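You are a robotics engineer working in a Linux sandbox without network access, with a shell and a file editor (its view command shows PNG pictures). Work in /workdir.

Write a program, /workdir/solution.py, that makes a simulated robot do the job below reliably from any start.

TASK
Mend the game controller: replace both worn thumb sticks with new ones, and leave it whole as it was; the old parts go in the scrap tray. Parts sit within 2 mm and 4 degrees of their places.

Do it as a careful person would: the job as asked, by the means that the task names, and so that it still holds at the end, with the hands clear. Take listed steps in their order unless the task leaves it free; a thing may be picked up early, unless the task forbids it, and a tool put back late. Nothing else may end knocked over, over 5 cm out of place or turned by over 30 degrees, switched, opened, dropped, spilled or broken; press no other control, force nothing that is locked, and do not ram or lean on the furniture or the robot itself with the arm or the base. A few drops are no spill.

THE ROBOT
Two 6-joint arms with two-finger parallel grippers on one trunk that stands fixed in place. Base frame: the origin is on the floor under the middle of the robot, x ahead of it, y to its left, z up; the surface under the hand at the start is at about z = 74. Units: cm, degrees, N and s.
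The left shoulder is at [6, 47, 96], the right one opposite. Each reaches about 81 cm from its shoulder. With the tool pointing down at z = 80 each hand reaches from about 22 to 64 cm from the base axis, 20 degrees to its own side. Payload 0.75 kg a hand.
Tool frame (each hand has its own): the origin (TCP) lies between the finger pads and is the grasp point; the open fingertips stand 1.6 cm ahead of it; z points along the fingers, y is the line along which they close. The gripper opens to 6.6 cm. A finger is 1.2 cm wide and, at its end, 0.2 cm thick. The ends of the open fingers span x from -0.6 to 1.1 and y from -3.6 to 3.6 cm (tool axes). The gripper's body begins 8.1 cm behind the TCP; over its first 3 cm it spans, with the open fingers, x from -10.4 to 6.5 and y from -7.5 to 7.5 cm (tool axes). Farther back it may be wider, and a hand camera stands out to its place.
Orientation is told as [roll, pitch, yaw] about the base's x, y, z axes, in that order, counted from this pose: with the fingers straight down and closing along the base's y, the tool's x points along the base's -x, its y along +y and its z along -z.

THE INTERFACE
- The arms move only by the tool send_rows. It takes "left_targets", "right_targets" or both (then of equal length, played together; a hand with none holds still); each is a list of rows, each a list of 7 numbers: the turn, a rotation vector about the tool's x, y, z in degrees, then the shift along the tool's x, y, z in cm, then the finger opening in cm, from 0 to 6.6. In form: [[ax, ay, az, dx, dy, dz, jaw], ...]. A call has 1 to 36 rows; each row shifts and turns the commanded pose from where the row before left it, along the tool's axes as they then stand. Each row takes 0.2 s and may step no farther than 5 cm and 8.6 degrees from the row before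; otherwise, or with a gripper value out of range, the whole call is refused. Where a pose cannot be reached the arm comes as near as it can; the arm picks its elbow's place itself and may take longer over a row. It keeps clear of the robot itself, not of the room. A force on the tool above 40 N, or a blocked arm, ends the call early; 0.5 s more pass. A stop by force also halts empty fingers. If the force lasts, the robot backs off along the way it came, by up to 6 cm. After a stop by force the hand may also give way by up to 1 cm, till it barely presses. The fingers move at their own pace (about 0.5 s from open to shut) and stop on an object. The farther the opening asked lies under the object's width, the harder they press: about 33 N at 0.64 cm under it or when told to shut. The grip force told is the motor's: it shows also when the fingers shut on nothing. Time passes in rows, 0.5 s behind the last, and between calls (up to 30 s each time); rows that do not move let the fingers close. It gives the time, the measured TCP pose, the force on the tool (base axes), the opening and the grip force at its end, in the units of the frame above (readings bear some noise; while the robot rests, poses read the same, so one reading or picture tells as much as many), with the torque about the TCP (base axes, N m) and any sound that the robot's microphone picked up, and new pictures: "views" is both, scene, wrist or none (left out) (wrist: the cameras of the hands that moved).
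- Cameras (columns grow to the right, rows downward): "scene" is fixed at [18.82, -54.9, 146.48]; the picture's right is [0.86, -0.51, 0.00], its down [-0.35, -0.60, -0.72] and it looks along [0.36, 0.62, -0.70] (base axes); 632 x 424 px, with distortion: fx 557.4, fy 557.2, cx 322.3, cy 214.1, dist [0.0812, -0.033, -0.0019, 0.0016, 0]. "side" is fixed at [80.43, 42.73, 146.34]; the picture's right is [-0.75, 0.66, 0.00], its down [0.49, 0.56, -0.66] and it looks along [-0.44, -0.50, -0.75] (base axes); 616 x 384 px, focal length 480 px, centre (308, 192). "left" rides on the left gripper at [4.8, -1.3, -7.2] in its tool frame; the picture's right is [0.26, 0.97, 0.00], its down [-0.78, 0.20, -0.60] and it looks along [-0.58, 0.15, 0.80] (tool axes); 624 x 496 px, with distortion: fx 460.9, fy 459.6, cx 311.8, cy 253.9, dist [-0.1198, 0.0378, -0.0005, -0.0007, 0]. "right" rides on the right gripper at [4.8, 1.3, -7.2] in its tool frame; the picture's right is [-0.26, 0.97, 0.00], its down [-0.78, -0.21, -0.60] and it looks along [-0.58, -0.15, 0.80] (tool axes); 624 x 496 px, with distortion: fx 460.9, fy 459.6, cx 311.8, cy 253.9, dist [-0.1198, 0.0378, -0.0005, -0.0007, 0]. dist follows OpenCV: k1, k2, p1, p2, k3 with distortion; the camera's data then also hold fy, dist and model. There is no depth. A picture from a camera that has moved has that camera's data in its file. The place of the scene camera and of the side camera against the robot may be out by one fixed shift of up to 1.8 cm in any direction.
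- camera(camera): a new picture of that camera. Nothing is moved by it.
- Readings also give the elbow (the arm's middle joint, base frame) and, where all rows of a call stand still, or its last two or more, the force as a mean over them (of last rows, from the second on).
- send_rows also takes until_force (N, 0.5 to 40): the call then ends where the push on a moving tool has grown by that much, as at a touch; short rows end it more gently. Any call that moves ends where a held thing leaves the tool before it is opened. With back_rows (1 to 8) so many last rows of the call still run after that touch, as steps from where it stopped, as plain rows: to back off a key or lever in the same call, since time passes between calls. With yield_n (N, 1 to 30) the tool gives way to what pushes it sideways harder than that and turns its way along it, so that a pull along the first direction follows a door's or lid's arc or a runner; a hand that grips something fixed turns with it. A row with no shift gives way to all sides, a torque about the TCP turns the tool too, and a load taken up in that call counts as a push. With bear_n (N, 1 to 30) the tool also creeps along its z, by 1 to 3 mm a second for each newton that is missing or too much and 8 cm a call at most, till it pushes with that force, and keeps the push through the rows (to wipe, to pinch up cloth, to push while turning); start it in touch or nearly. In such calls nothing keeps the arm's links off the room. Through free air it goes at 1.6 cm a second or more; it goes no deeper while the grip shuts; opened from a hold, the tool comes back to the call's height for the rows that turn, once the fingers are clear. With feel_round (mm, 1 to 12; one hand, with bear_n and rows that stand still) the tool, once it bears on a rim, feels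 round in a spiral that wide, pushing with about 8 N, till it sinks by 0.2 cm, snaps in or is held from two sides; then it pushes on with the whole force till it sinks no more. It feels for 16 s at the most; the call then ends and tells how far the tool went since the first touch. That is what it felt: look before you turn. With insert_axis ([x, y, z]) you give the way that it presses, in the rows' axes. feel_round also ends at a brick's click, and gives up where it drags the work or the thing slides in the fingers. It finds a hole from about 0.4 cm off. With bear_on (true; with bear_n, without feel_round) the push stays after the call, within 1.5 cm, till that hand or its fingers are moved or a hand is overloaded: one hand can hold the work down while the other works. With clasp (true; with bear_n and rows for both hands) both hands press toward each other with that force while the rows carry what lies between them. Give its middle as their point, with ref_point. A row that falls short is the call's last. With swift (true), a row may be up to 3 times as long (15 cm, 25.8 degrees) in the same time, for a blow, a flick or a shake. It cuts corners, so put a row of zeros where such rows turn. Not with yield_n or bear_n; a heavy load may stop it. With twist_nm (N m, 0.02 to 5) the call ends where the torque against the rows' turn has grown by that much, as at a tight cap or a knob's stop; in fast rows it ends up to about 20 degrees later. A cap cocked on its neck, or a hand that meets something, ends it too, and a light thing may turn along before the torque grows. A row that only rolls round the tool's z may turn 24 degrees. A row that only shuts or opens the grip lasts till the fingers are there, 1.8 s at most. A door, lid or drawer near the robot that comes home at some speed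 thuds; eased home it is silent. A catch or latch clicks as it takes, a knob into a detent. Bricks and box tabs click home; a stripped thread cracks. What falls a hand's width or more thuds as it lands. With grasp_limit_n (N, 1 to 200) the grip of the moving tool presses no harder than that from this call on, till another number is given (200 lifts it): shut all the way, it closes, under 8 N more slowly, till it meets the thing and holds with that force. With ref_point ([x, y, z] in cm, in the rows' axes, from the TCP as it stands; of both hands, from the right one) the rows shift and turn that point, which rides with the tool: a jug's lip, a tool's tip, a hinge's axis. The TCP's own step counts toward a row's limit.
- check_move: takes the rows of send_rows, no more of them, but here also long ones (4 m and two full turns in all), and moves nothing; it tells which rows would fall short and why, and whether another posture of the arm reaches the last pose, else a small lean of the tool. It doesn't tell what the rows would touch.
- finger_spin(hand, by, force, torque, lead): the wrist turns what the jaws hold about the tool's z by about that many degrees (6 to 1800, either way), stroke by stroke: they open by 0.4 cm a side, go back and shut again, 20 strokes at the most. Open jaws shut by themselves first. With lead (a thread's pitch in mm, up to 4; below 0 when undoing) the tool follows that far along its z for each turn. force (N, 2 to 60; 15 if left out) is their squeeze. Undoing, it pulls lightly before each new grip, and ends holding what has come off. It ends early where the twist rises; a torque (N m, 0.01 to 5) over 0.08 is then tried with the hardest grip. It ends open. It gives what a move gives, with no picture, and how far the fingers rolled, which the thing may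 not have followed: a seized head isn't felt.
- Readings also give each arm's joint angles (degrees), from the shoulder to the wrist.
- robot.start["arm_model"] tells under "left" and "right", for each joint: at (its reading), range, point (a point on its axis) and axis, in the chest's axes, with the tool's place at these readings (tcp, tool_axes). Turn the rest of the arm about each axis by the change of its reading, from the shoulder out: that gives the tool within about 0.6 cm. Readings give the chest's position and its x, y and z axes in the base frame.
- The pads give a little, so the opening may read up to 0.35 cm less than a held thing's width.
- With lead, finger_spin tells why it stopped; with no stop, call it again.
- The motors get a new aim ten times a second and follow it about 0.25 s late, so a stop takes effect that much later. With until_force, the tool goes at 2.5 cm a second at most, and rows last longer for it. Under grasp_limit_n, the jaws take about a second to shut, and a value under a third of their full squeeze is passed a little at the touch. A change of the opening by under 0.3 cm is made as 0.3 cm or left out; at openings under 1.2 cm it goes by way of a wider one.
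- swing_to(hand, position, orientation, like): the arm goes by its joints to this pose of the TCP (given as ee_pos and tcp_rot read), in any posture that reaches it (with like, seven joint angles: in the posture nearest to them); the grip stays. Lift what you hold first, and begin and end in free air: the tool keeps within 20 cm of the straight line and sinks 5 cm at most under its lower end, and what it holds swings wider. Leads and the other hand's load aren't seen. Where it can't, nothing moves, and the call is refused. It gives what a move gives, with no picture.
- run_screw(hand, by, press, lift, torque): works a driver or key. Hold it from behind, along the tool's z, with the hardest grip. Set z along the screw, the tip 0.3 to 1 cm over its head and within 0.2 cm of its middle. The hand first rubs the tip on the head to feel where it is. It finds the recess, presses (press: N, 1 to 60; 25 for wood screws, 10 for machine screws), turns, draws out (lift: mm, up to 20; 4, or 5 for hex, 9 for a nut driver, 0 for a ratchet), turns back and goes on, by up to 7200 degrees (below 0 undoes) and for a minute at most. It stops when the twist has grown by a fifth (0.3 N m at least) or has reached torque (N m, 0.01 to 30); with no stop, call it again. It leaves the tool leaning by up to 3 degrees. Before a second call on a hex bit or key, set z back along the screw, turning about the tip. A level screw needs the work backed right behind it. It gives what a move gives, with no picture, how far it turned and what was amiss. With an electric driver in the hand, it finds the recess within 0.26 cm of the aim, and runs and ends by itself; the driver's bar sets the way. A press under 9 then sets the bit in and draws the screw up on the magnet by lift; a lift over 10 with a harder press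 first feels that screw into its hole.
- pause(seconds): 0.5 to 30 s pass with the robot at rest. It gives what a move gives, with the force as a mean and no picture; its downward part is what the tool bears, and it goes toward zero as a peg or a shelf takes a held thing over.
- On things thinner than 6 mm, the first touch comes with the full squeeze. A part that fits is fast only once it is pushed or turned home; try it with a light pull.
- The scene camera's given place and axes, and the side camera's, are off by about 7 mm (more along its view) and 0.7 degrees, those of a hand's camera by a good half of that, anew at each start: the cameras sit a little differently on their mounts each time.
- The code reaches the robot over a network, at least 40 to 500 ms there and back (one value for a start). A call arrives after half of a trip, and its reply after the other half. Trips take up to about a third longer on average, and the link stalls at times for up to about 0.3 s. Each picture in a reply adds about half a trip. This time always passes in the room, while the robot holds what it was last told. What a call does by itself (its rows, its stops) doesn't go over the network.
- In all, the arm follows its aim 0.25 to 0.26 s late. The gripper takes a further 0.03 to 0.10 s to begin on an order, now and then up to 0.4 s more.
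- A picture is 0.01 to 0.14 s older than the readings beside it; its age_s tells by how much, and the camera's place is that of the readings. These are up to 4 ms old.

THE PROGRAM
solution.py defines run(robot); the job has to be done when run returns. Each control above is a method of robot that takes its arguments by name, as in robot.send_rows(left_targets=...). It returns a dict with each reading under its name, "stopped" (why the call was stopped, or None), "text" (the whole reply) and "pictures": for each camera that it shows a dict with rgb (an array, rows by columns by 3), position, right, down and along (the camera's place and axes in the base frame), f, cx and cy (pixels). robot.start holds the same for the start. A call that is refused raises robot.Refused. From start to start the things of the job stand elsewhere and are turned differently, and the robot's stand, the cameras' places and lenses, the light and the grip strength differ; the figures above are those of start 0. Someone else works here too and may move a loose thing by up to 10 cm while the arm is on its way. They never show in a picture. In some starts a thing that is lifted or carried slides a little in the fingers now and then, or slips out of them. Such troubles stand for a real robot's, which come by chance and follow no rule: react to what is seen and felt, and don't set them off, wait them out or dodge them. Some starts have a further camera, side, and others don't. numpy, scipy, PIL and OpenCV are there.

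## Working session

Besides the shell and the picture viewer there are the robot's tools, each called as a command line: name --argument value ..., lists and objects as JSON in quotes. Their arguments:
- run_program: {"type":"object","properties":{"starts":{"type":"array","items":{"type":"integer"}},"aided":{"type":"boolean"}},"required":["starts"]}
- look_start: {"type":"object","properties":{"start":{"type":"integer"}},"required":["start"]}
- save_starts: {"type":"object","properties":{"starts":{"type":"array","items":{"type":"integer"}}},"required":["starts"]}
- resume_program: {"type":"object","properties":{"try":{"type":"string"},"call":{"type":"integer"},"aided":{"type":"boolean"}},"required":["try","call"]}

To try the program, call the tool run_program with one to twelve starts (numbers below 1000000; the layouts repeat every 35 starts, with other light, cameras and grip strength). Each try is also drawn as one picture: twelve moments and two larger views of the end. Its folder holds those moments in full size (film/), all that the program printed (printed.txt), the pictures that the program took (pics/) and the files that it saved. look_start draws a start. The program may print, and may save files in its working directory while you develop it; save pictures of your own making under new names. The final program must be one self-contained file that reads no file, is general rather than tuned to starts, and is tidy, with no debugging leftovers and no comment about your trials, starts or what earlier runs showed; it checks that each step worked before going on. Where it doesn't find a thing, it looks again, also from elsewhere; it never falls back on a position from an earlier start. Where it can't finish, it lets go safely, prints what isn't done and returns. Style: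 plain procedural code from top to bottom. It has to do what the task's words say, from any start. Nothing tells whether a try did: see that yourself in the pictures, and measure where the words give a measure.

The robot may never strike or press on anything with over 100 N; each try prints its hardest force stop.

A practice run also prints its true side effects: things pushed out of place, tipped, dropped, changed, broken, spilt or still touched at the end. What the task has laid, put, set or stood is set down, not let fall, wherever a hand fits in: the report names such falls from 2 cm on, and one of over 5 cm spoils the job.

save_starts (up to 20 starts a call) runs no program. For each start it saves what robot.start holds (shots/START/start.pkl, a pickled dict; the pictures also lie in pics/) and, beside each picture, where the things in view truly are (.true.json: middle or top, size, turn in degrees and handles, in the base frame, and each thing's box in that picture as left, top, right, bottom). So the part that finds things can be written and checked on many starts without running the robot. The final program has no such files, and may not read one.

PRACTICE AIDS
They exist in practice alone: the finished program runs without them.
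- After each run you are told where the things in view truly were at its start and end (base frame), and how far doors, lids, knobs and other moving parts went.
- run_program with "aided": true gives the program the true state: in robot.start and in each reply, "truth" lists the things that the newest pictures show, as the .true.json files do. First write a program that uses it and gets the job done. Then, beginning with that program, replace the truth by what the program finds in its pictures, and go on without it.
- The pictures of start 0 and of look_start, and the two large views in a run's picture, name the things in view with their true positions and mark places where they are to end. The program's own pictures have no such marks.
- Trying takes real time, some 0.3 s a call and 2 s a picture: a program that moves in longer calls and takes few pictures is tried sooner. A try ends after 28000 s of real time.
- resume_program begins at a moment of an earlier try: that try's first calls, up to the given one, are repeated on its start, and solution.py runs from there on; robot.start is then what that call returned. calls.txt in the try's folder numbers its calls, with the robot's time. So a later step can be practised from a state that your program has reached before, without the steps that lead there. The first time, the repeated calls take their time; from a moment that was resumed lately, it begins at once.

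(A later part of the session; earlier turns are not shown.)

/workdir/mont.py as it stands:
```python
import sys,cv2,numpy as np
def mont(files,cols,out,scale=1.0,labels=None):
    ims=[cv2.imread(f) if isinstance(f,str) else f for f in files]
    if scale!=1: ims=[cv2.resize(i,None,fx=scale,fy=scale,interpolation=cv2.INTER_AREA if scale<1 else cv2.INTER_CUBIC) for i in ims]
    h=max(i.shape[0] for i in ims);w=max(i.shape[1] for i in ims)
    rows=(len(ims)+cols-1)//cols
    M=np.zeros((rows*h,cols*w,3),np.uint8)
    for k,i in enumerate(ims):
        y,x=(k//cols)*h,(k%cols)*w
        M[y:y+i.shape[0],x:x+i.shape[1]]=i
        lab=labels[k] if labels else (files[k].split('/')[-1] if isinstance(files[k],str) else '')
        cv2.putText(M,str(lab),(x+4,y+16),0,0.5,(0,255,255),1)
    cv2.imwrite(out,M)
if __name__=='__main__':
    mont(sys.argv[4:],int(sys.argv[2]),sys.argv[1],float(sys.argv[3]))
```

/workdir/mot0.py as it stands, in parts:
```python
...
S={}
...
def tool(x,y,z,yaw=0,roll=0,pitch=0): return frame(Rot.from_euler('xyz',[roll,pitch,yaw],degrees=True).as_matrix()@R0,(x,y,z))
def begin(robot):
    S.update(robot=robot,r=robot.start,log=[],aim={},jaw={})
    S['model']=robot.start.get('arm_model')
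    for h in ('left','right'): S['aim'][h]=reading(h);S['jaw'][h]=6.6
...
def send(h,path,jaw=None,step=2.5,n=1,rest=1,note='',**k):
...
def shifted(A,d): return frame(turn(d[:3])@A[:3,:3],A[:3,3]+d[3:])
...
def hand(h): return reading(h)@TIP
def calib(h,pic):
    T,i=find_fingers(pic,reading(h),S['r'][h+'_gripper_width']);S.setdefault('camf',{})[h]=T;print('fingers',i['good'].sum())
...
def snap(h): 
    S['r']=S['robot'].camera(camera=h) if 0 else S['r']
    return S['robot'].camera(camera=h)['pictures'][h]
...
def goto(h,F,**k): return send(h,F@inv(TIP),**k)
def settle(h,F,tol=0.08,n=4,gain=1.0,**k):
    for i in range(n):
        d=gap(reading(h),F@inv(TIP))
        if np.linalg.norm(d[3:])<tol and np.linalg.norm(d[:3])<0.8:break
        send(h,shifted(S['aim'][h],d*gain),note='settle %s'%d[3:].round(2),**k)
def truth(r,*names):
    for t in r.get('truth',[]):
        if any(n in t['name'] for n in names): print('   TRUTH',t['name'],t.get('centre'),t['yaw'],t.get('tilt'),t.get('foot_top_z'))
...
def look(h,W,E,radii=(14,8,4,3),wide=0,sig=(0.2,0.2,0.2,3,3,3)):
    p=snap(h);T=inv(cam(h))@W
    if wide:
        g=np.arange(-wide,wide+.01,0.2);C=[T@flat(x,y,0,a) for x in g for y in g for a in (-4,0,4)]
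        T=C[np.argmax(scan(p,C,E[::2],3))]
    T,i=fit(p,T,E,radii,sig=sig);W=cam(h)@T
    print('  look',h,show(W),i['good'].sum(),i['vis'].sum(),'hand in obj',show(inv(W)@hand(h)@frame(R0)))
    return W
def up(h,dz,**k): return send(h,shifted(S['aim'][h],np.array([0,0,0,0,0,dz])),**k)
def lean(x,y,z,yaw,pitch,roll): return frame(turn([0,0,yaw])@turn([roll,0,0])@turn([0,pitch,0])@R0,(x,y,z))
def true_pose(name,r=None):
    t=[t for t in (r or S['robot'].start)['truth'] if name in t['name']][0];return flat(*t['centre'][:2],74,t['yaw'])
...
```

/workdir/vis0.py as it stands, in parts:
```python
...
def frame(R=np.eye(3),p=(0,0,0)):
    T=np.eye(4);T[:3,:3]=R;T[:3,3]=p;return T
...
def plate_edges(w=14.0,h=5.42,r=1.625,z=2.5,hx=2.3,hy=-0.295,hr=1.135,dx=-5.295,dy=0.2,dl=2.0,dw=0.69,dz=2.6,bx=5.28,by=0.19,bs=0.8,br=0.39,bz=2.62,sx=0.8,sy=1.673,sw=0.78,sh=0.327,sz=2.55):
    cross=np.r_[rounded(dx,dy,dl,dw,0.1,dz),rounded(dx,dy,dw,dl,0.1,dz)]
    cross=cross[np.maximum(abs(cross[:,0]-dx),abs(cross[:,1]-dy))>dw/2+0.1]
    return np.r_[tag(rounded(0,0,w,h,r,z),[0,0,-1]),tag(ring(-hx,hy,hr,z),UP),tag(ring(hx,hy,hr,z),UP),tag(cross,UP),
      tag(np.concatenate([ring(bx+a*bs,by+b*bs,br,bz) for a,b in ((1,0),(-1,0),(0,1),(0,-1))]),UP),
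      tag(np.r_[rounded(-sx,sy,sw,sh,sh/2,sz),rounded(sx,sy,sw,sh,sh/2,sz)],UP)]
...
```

```bash
cd /workdir; d=$(ls -d runs/*|tail -1); head -32 $d/printed.txt | cut -c1-200;  python3 mont.py v/a.png 3 1 $(ls $d/pics/*right.png | sed -n '2,4p;$p')  $(ls $d/pics/*scene.png | sed -n '$p') $(ls $d/pics/*left.png | sed -n '$p')
```

```text
fingers 108
fingers 108
1  left aim [37.49 26.48 95.55] at [37.46, 26.14, 95.25] [0.3, 0.1, 62.4] F [5.6, -3.8, 0.4] jaw 6.6 0.1 t 2.7  
2  right aim [31.84 -2.93 85.58] at [32.2, -2.83, 86.2] [5.3, -10.4, 26.3] F [0.6, 0.9, 2.9] jaw 6.6 0.0 t 4.9  
  look right [37.33  2.71 73.92][ -2.    0.2 -78.1] 284 350 hand in obj [ 4.2  -6.64 10.49][  4.6 -12.3 104.5]
3  right aim [32.88 -4.74 79.98] at [33.2, -4.49, 80.77] [18.4, -34.9, 15.3] F [1.3, 2.1, 0.1] jaw 6.6 0.1 t 6.8  ["right hand out of reach, approached as far as the arm can: row 4 (row 4: the arm can
  look right [38.45  2.62 74.08][ -0.5   0.5 -78.8] 253 350 hand in obj [ 5.38 -6.08  5.27][ 17.7 -35.4  94.5]
4  right aim [34.2  -4.61 76.34] at [33.82, -4.43, 77.1] [18.8, -35.8, 15.2] F [-1.7, -2.8, 3.7] jaw 6.6 0.1 t 8.5  
5 settle [ 0.38 -0.18 -0.76] right aim [34.46 -4.73 75.81] at [34.27, -4.23, 76.96] [19.9, -37.8, 14.1] F [0.3, 0.1, 4.3] jaw 6.6 0.1 t 9.4  
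6 settle [-0.07 -0.38 -0.62] right aim [34.41 -4.99 75.38] at [34.29, -4.24, 76.97] [20.4, -38.5, 13.3] F [-2.0, -1.2, 10.4] jaw 6.56 0.1 t 10.4  
  look right [38.61  2.93 74.39][  0.    1.  -79.1] 164 323 hand in obj [ 5.64 -5.    1.32][ 19.1 -38.4  93.2]
7 hold right aim [34.41 -4.99 75.38] at [34.47, -4.56, 76.6] [19.9, -38.4, 13.4] F [-0.4, -1.3, 5.8] jaw 3.03 26.9 t 12.2  
   TRUTH game controller [35.1, 2.8, 75.1] -75.0 1 [73.9, 76.2]
   TRUTH controller faceplate [37.4, 3.4, 76.1] -75.0 1 [75.4, 76.8]
8  right aim [34.41 -4.99 73.88] at [34.93, -4.04, 76.57] [21.3, -40.3, 12.5] F [-5.3, -9.4, 20.9] jaw 3.04 27.2 t 13.7  
   TRUTH game controller [35.6, 3.4, 75.1] -75.0 1 [73.9, 76.2]
   TRUTH controller faceplate [37.9, 4.0, 76.1] -75.0 1 [75.4, 76.8]
9  left aim [37.32  3.95 82.55] at [37.46, 4.09, 82.45] [-0.3, -0.2, 102.7] F [-4.5, 7.5, 0.8] jaw 6.6 0.0 t 16.6  
  look left [38.13  3.11 74.02][  3.6  -1.1 -77.7] 191 218 hand in obj [-0.61 -0.01  6.91][   3.3   -1.3 -179.7]
10  left aim [37.66  3.5  80.05] at [38.1, 3.49, 80.54] [-4.0, 1.5, 102.3] F [0.5, 0.1, 2.1] jaw 6.6 0.0 t 18.1  
11 settle [-0.4   0.   -0.99] left aim [37.26  3.5  79.06] at [37.71, 3.56, 79.44] [-3.3, 0.9, 102.6] F [-1.3, 3.2, 1.5] jaw 6.6 0.0 t 19.0  
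  look left [38.01  3.13 74.04][  3.6  -1.1 -77.9] 211 247 hand in obj [-0.02  0.13  3.86][   0.3   -0.2 -179.5]
12  left aim [37.26  3.5  77.56] at [37.79, 3.43, 78.11] [-3.5, 1.1, 102.5] F [0.2, -0.7, 1.9] jaw 6.6 0.0 t 20.7  
13 settle [-0.08  0.07 -0.64] left aim [37.21  3.55 77.11] at [37.77, 3.53, 77.7] [-3.7, 1.3, 102.4] F [0.8, -1.2, 1.7] jaw 6.6 0.0 t 21.7  
14 settle [-0.06 -0.03 -0.23] left aim [37.17  3.53 76.95] at [37.65, 3.57, 77.39] [-3.6, 0.9, 102.3] F [-1.5, 2.1, 0.9] jaw 6.6 0.2 t 22.6  
15 settle [ 0.06 -0.07  0.08] left aim [37.21  3.49 77.01] at [37.58, 3.67, 77.29] [-3.5, 0.6, 102.3] F [-2.4, 4.3, 0.8] jaw 6.6 0.0 t 23.6  
16 settle [ 0.13 -0.17  0.18] left aim [37.3   3.37 77.14] at [37.57, 3.6, 77.27] [-3.4, 0.7, 101.9] F [-4.2, 4.9, 2.2] jaw 6.6 0.1 t 24.5  
  look left [37.93  3.17 74.05][  3.6  -1.  -78.1] 200 249 hand in obj [-0.09 -0.07  1.69][  0.2  -0.3 180. ]
17 grip left aim [37.3   3.37 77.14] at [37.64, 3.64, 77.25] [-3.4, 0.7, 101.8] F [-0.4, 1.5, 3.2] jaw 5.32 26.9 t 26.4  
   TRUTH game controller [35.6, 3.5, 75.1] -75.0 1 [73.9, 76.2]
   TRUTH controller faceplate [38.0, 4.1, 76.1] -75.0 1 [75.4, 76.8]
18 lift left aim [37.3   3.37 77.74] at [37.64, 3.65, 77.26] [-3.4, 0.7, 101.8] F [-0.2, 1.0, -1.6] jaw 5.32 26.5 t 27.4  
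```

View /workdir/v/a.png

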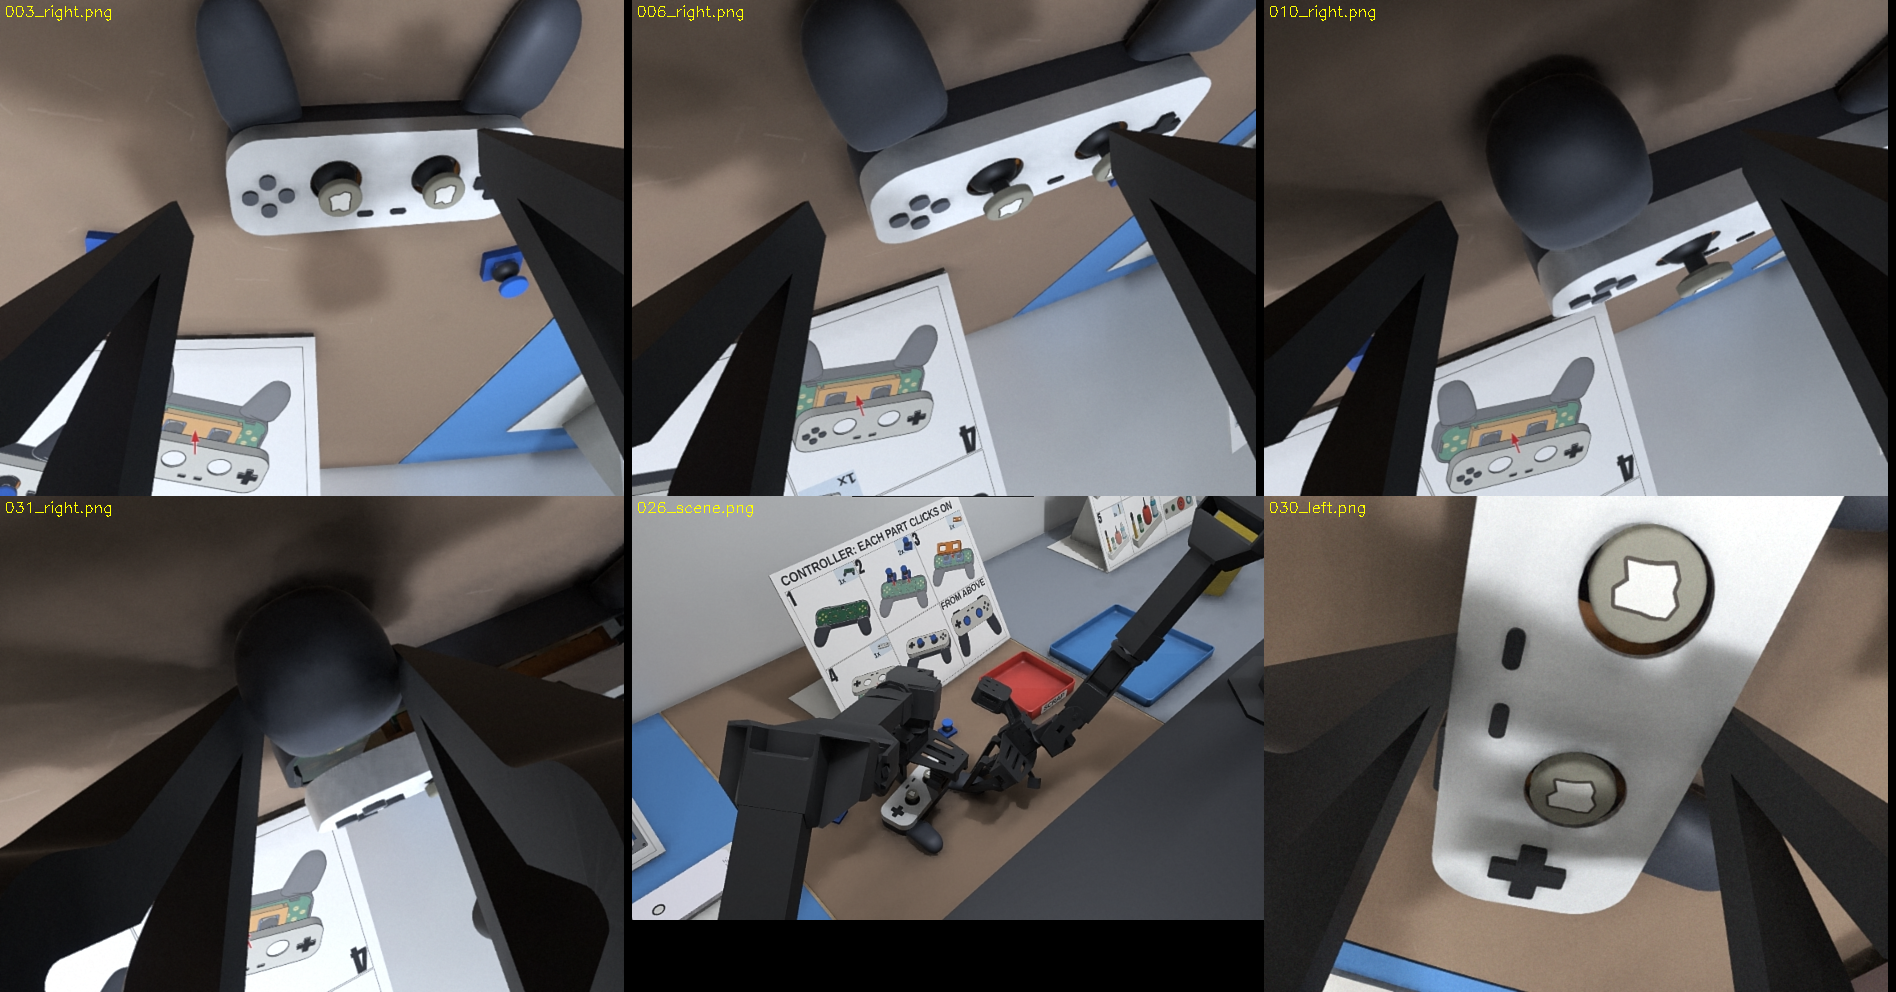

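```bash
cd /workdir; grep "^3 " runs/008_start32/printed.txt | cut -c100-; cat > e1.py <<'E'
def pull(h,name,n=10):
    for k in range(n):
        r=up(h,0.5,note='pull');print('     holder',r['right_ee_pos'],r['right_contact_force'])
        if 'pop' in r['text']:break
    truth(snapr(h),name,'game')
def snapr(h): return S['robot'].camera(camera=h)
def put(h,F,jaw,name):
    A=hand(h);goto(h,shifted(A,np.array([0,0,0,0,0,80.5-A[2,3]])),step=1)
    goto(h,frame(p=(0,0,4))@F);goto(h,frame(p=(0,0,0.6))@F,step=1)
    send(h,shifted(S['aim'][h],np.array([0,0,0,0,0,-2])),n=10,until_force=4,note='touch')
    truth(snapr(h),name)
    send(h,S['aim'][h],jaw=jaw,rest=3);up(h,5);truth(snapr(h),name)
def run(robot):
    begin(robot);h='left';g='right'
    for a in ('left','right'): calib(a,robot.start['pictures'][a])
    E=plate_edges();W=true_pose('face');V=W
    goto(h,W@tool(-22,5,20,140))
    goto(g,V@lean(5.0,-7,10,105,-10,5))
    V=look(g,V,E,wide=2)
    goto(g,V@lean(5.8,-5.5,4.5,105,-35,10),jaw=5)
    V=look(g,V,E,wide=1)
    F=V@lean(5.7,-5.0,1.0,105,-35,10)
    goto(g,F,step=1);settle(g,F,n=2,gain=0.7)
    r=send(g,S['aim'][g],jaw=0,rest=4,note='hold')
    r=up(g,-1.2,n=3)
    goto(h,W@tool(0,0,7,180))
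    W=look(h,W,E,wide=2)
    goto(h,W@tool(0,0,4.5,180));settle(h,W@tool(0,0,4,180),n=1)
    W=look(h,W,E)
    up(h,-1.5,n=4)
    settle(h,W@tool(0,0,1.9,180),gain=0.7)
    W=look(h,W,E)
    r=send(h,S['aim'][h],jaw=0,rest=4,note='grip')
    pull(h,'face')
    F=W@tool(-15,-5.5,0.5,180)
    put(h,F,6.6,'face')
    for P in ((2,0,9,180),(-6,0,8,0),(0,-4,9,90),(0,-1,5,90),(0,-0.3,4,180)):
        goto(h,W@tool(*P),views='wrist')
    send(h,S['aim'][h],jaw=4.6,rest=2)
    settle(h,W@tool(0,-0.3,1.65,180),gain=0.7)
    snap(h)
    r=send(h,S['aim'][h],jaw=0,rest=4,note='grip',views='wrist')
    pull(h,'retain')
    put(h,W@tool(-15,2,0.35,180),5,'retain')
    for P in ((2,0,9,180),(-6,0,8,0),(0,-4,9,90),(0,-1,5,90),(-2.3,-0.3,4.5,90)):
        goto(h,W@tool(*P),views='wrist')
    pickle.dump(dict({k:v for k,v in S.items() if k not in('robot','r')},W=W),open('state.pkl','wb'))
E
cat vis0.py mot0.py e1.py > solution.py
```

```text
6.6 0.1 t 6.8  ["right hand out of reach, approached as far as the arm can: row 4 (row 4: the arm can't take that pose from this posture; short by 0.5 cm and 2.0 degrees)"]
```

run_program --starts '[32]' --aided true

```text
start 32: the program ran to its end; ended at 95 s after 70 calls; force stops 0; side effects: gc body is still touched; picture: runs/009_start32/film.png
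truly, at the start (base frame, cm): game controller middle [35.1, 3.0, 75.1], turned -77.0 degrees; new thumb stick middle [45.7, -8.8, 75.3], turned -91.0 degrees; new thumb stick middle [44.1, 15.1, 75.3], turned 115.0 degrees; stick retainer middle [37.2, 3.5, 75.7], turned -77.0 degrees; controller faceplate middle [37.4, 3.6, 76.1], turned -77.0 degrees; worn thumb stick middle [36.6, 5.7, 76.6], turned -77.0 degrees; worn thumb stick middle [37.7, 1.2, 76.6], turned -77.0 degrees; scrap top [43.8, -27.0, 74.4], turned -90.0 degrees; flat battery middle [36.8, 36.0, 75.4], turned -90.0 degrees; scrap tray middle [43.8, -27.0, 75.4], turned -90.0 degrees; large parts rest middle [36.8, 36.0, 74.9], turned -90.0 degrees; phone back shell middle [46.0, 36.0, 75.5], turned -90.0 degrees; phone frame middle [27.6, 36.0, 75.4], turned -90.0 degrees; controller leaflet middle [64.6, -15.4, 87.3], turned -84.0 degrees
truly, at the end (base frame, cm): game controller middle [35.5, 3.9, 75.1], turned -75.0 degrees; new thumb stick middle [45.7, -8.8, 75.3], turned -91.0 degrees; new thumb stick middle [44.1, 15.1, 75.3], turned 115.0 degrees; stick retainer middle [36.8, 19.5, 74.4], turned -76.0 degrees; controller faceplate middle [29.9, 17.8, 74.6], turned -76.0 degrees; worn thumb stick middle [36.9, 6.6, 76.8], turned -75.0 degrees; worn thumb stick middle [38.1, 2.2, 76.7], turned -75.0 degrees; scrap top [43.8, -27.0, 74.4], turned -90.0 degrees; scrap tray middle [43.8, -27.0, 75.4], turned -90.0 degrees; flat battery middle [36.8, 36.0, 75.4], turned -90.0 degrees; large parts rest middle [36.8, 36.0, 74.9], turned -90.0 degrees; phone back shell middle [46.0, 36.0, 75.5], turned -90.0 degrees; phone frame middle [27.6, 36.0, 75.4], turned -90.0 degrees; controller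 leaflet middle [64.6, -15.4, 87.3], turned -84.0 degrees
1.7] F [1.5, -2.9, -3.2] jaw 3.6 27.1 t 68.4  
     holder [34.46, -3.48, 76.45] [0.1, 0.3, -0.3]
45 pull left aim [37.4   3.71 80.95] at [36.92, 4.21, 79.51] [-2.6, -1.8, 101.7] F [0.5, -1.2, -4.6] jaw 3.6 27.0 t 69.4  
     holder [34.47, -3.48, 76.45] [-0.9, 0.2, 0.0]
46 pull left aim [37.4   3.71 81.45] at [36.93, 4.22, 80.01] [-2.6, -1.8, 101.7] F [0.6, -1.1, -4.8] jaw 3.6 26.8 t 70.3  
     holder [34.47, -3.48, 76.45] [-0.2, 0.1, 0.4]
47 pull left aim [37.4   3.71 81.95] at [36.95, 4.21, 80.6] [-2.7, -1.6, 101.7] F [1.8, -3.0, -3.9] jaw 3.6 27.1 t 71.3  
     holder [34.47, -3.48, 76.45] [-0.7, 0.0, 0.2]
   TRUTH game controller [35.2, 4.1, 75.1] -74.0 1 [74.0, 76.3]
   TRUTH stick retainer [37.2, 4.9, 79.3] -76.0 2 [78.7, 79.9]
48  left aim [36.95  4.21 82.06] at [36.61, 4.72, 80.8] [-2.0, -3.4, 101.8] F [1.7, -3.4, -3.8] jaw 3.6 26.7 t 72.3  
49  left aim [36.7  18.79 80.07] at [36.43, 19.01, 79.73] [-2.9, -0.9, 102.0] F [4.2, -5.1, -2.7] jaw 3.6 27.2 t 74.3  
50  left aim [36.7  18.79 76.67] at [36.72, 18.72, 77.26] [-3.6, 0.1, 101.5] F [1.4, -0.1, 2.1] jaw 3.6 26.7 t 75.8  
51 touch left aim [36.7  18.79 74.67] at [36.68, 18.76, 75.78] [-3.4, 0.0, 101.5] F [2.5, -1.8, -0.5] jaw 3.6 27.0 t 78.1 stopped in row 9 (left hand): the force on the tool changed by as much as was asked; the commanded pose now lies on the row's line, as far along as the tool got ["stopped in row 9 (left hand): the force on the tool changed by as much as was asked; the commanded pose now lies on the row's line, as far along as the tool got"]
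   TRUTH stick retainer [36.8, 19.5, 74.5] -76.0 1 [74.0, 75.0]
52  left aim [36.68 18.76 75.78] at [36.54, 18.88, 75.71] [-3.3, -0.2, 101.5] F [2.8, -2.3, -0.7] jaw 5.02 0.0 t 80.0  
53  left aim [36.68 18.76 80.78] at [36.21, 19.21, 79.93] [-2.8, -1.1, 101.9] F [0.4, -0.4, -4.2] jaw 5.02 0.0 t 81.1  
   TRUTH stick retainer [36.8, 19.5, 74.4] -76.0 0 [74.0, 74.8]
54  left aim [37.57  1.66 84.65] at [37.68, 2.09, 84.5] [-3.2, -0.4, 101.3] F [-5.0, 8.4, 0.4] jaw 5.02 0.0 t 83.6  
55  left aim [36.2   8.8  83.63] at [35.9, 8.99, 82.81] [2.9, 0.7, -78.4] F [4.6, -7.5, -2.3] jaw 5.02 0.0 t 89.0  
56  left aim [33.69  2.55 84.43] at [33.68, 3.23, 84.4] [0.9, -3.1, 10.9] F [-6.8, 12.7, 1.4] jaw 5.02 0.1 t 92.2  
57  left aim [36.86  3.17 80.62] at [36.72, 3.58, 80.79] [0.6, -3.2, 11.0] F [-8.5, 12.6, 5.3] jaw 5.02 0.1 t 93.5  
58  left aim [37.12  5.57 80.15] at [36.89, 5.89, 79.1] [1.2, -2.8, 11.3] F [4.7, -8.4, -4.0] jaw 5.02 0.0 t 94.5
```

```bash
cd /workdir; d=$(ls -d runs/*|tail -1); sed -n '24,75p' $d/printed.txt | cut -c1-170;  python3 mont.py v/a.png 3 1 $(ls $d/pics/*left.png | sed -n '6,14p'); python3 mont.py v/b.png 3 1 $(ls $d/pics/*left.png | sed -n '15,23p')
```

```text
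17 grip left aim [37.28  3.59 77.27] at [37.63, 3.69, 77.3] [-3.6, 0.1, 101.3] F [-1.6, 2.6, 0.0] jaw 5.32 26.9 t 26.0  
18 pull left aim [37.28  3.59 77.77] at [37.62, 3.7, 77.31] [-3.5, 0.1, 101.3] F [2.9, -3.3, -4.1] jaw 5.32 27.0 t 27.0  
     holder [34.72, -3.84, 76.44] [-2.9, -4.4, 12.9]
19 pull left aim [37.28  3.59 78.27] at [37.55, 3.79, 77.37] [-3.4, -0.3, 101.3] F [4.2, -6.4, -5.9] jaw 5.32 27.1 t 27.9  
     holder [34.68, -3.71, 76.47] [-2.8, -2.6, 10.1]
20 pull left aim [37.28  3.59 78.77] at [37.44, 3.96, 77.62] [-3.1, -0.8, 101.3] F [4.4, -6.0, -3.4] jaw 5.32 26.9 t 28.9  ['heard: pop']
     holder [34.55, -3.59, 76.47] [-0.7, -2.5, 9.3]
   TRUTH game controller [35.4, 4.0, 75.2] -76.0 2 [73.9, 76.5]
   TRUTH controller faceplate [37.7, 4.5, 76.6] -76.0 2 [75.7, 77.5]
21  left aim [37.44  3.96 82.05] at [37.21, 4.49, 80.71] [-2.7, -2.5, 101.4] F [0.9, -0.4, -3.9] jaw 5.32 27.2 t 30.5  ['heard: pop, pop, pop']
22  left aim [29.35 17.31 79.78] at [29.36, 17.42, 79.49] [-3.2, -0.4, 101.2] F [3.0, -4.9, -4.3] jaw 5.32 27.0 t 32.7  
23  left aim [29.35 17.31 76.38] at [29.53, 17.12, 76.85] [-3.6, 0.6, 100.9] F [0.3, 0.3, 2.6] jaw 5.32 26.7 t 34.3  
24 touch left aim [29.35 17.31 74.38] at [29.59, 17.11, 75.83] [-3.7, 0.6, 101.0] F [-0.5, 0.3, 0.9] jaw 5.32 26.8 t 36.4 stopped in row 8 (left hand): the force on the t
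   TRUTH controller faceplate [29.9, 17.8, 74.7] -76.0 1 [74.0, 75.4]
25  left aim [29.59 17.11 75.83] at [29.52, 17.31, 75.84] [-3.5, 0.0, 101.2] F [-0.8, 2.4, 0.7] jaw 6.6 0.1 t 37.8  
26  left aim [29.59 17.11 80.83] at [29.33, 17.57, 80.22] [-3.1, -1.0, 101.7] F [0.2, -1.4, -4.4] jaw 6.6 0.0 t 39.0  
   TRUTH controller faceplate [29.9, 17.8, 74.6] -76.0 0 [74.0, 75.3]
27  left aim [37.57  1.66 84.65] at [37.72, 2.16, 84.39] [-3.4, -0.5, 101.8] F [-4.7, 8.4, 0.6] jaw 6.6 0.0 t 41.4  
28  left aim [36.2   8.8  83.63] at [35.89, 8.89, 82.73] [3.0, 0.9, -78.2] F [3.9, -7.2, -2.5] jaw 6.6 0.1 t 46.8  
29  left aim [33.69  2.55 84.43] at [33.51, 3.14, 84.32] [1.2, -3.1, 10.8] F [-7.5, 12.7, 2.0] jaw 6.6 0.1 t 50.0  
30  left aim [36.86  3.17 80.62] at [36.66, 3.58, 80.77] [0.7, -3.2, 11.3] F [-8.2, 12.9, 5.3] jaw 6.6 0.0 t 51.4  
31  left aim [37.18  3.6  79.64] at [36.98, 3.57, 79.93] [-3.6, -0.2, 101.0] F [-0.3, -1.5, 2.6] jaw 6.6 0.1 t 54.6  
32  left aim [37.18  3.6  79.64] at [37.0, 3.54, 79.88] [-3.4, 0.0, 101.1] F [0.6, -1.4, 1.4] jaw 4.61 0.1 t 56.0  
33 settle [ 0.32  0.08 -2.59] left aim [37.4   3.65 77.82] at [37.32, 3.64, 78.22] [-3.4, 0.1, 101.3] F [-1.1, 0.5, 2.0] jaw 4.61 0.1 t 56.9  
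34 settle [-0.   -0.02 -0.93] left aim [37.4   3.63 77.17] at [37.31, 3.62, 77.48] [-3.4, 0.1, 101.3] F [-0.7, 1.1, 2.3] jaw 4.61 0.1 t 57.9  
35 settle [ 0.01 -0.   -0.19] left aim [37.4   3.63 77.04] at [37.32, 3.5, 77.41] [-3.4, 0.5, 101.4] F [-0.1, -1.2, 1.9] jaw 4.61 0.0 t 58.8  
36 settle [-0.    0.12 -0.12] left aim [37.4   3.71 76.95] at [37.28, 3.58, 77.26] [-3.3, 0.2, 101.4] F [-1.4, 1.2, 1.4] jaw 4.61 0.1 t 59.8  
37 grip left aim [37.4   3.71 76.95] at [37.29, 3.67, 77.23] [-3.3, 0.0, 101.4] F [-2.0, 2.7, 2.7] jaw 3.6 27.0 t 61.6  
38 pull left aim [37.4   3.71 77.45] at [37.18, 3.76, 77.25] [-3.1, -0.3, 101.5] F [-2.0, 1.3, 0.6] jaw 3.6 26.3 t 62.6  
     holder [34.64, -3.63, 76.44] [0.2, -0.3, 0.1]
39 pull left aim [37.4   3.71 77.95] at [37.04, 3.88, 77.29] [-2.8, -0.8, 101.5] F [-0.4, 0.5, -2.6] jaw 3.6 26.7 t 63.5  
     holder [34.47, -3.49, 76.45] [-1.0, 0.9, -0.4]
40 pull left aim [37.4   3.71 78.45] at [36.98, 4.0, 77.45] [-2.7, -1.4, 101.5] F [-0.4, 1.2, -0.7] jaw 3.6 26.6 t 64.6  
     holder [34.47, -3.48, 76.45] [-0.5, -0.3, 0.1]
41 pull left aim [37.4   3.71 78.95] at [36.97, 4.07, 77.64] [-2.6, -1.6, 101.6] F [1.4, -2.1, -4.2] jaw 3.6 27.1 t 65.5  
     holder [34.46, -3.48, 76.45] [-1.9, -1.2, -0.6]
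42 pull left aim [37.4   3.71 79.45] at [36.93, 4.09, 78.1] [-2.6, -1.7, 101.6] F [1.9, -2.7, -4.3] jaw 3.6 26.9 t 66.5  
     holder [34.46, -3.48, 76.45] [0.4, 0.9, -0.1]
43 pull left aim [37.4   3.71 79.95] at [36.97, 4.05, 78.67] [-2.7, -1.5, 101.6] F [3.7, -5.4, -3.2] jaw 3.6 27.0 t 67.4  
     holder [34.46, -3.48, 76.45] [-1.1, -0.3, 0.1]
44 pull left aim [37.4   3.71 80.45] at [36.97, 4.11, 79.02] [-2.7, -1.6, 101.7] F [1.5, -2.9, -3.2] jaw 3.6 27.1 t 68.4  
     holder [34.46, -3.48, 76.45] [0.1, 0.3, -0.3]
45 pull left aim [37.4   3.71 80.95] at [36.92, 4.21, 79.51] [-2.6, -1.8, 101.7] F [0.5, -1.2, -4.6] jaw 3.6 27.0 t 69.4  
     holder [34.47, -3.48, 76.45] [-0.9, 0.2, 0.0]
46 pull left aim [37.4   3.71 81.45] at [36.93, 4.22, 80.01] [-2.6, -1.8, 101.7] F [0.6, -1.1, -4.8] jaw 3.6 26.8 t 70.3  
     holder [34.47, -3.48, 76.45] [-0.2, 0.1, 0.4]
47 pull left aim [37.4   3.71 81.95] at [36.95, 4.21, 80.6] [-2.7, -1.6, 101.7] F [1.8, -3.0, -3.9] jaw 3.6 27.1 t 71.3  
     holder [34.47, -3.48, 76.45] [-0.7, 0.0, 0.2]
   TRUTH game controller [35.2, 4.1, 75.1] -74.0 1 [74.0, 76.3]
   TRUTH stick retainer [37.2, 4.9, 79.3] -76.0 2 [78.7, 79.9]
48  left aim [36.95  4.21 82.06] at [36.61, 4.72, 80.8] [-2.0, -3.4, 101.8] F [1.7, -3.4, -3.8] jaw 3.6 26.7 t 72.3  
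49  left aim [36.7  18.79 80.07] at [36.43, 19.01, 79.73] [-2.9, -0.9, 102.0] F [4.2, -5.1, -2.7] jaw 3.6 27.2 t 74.3  
```

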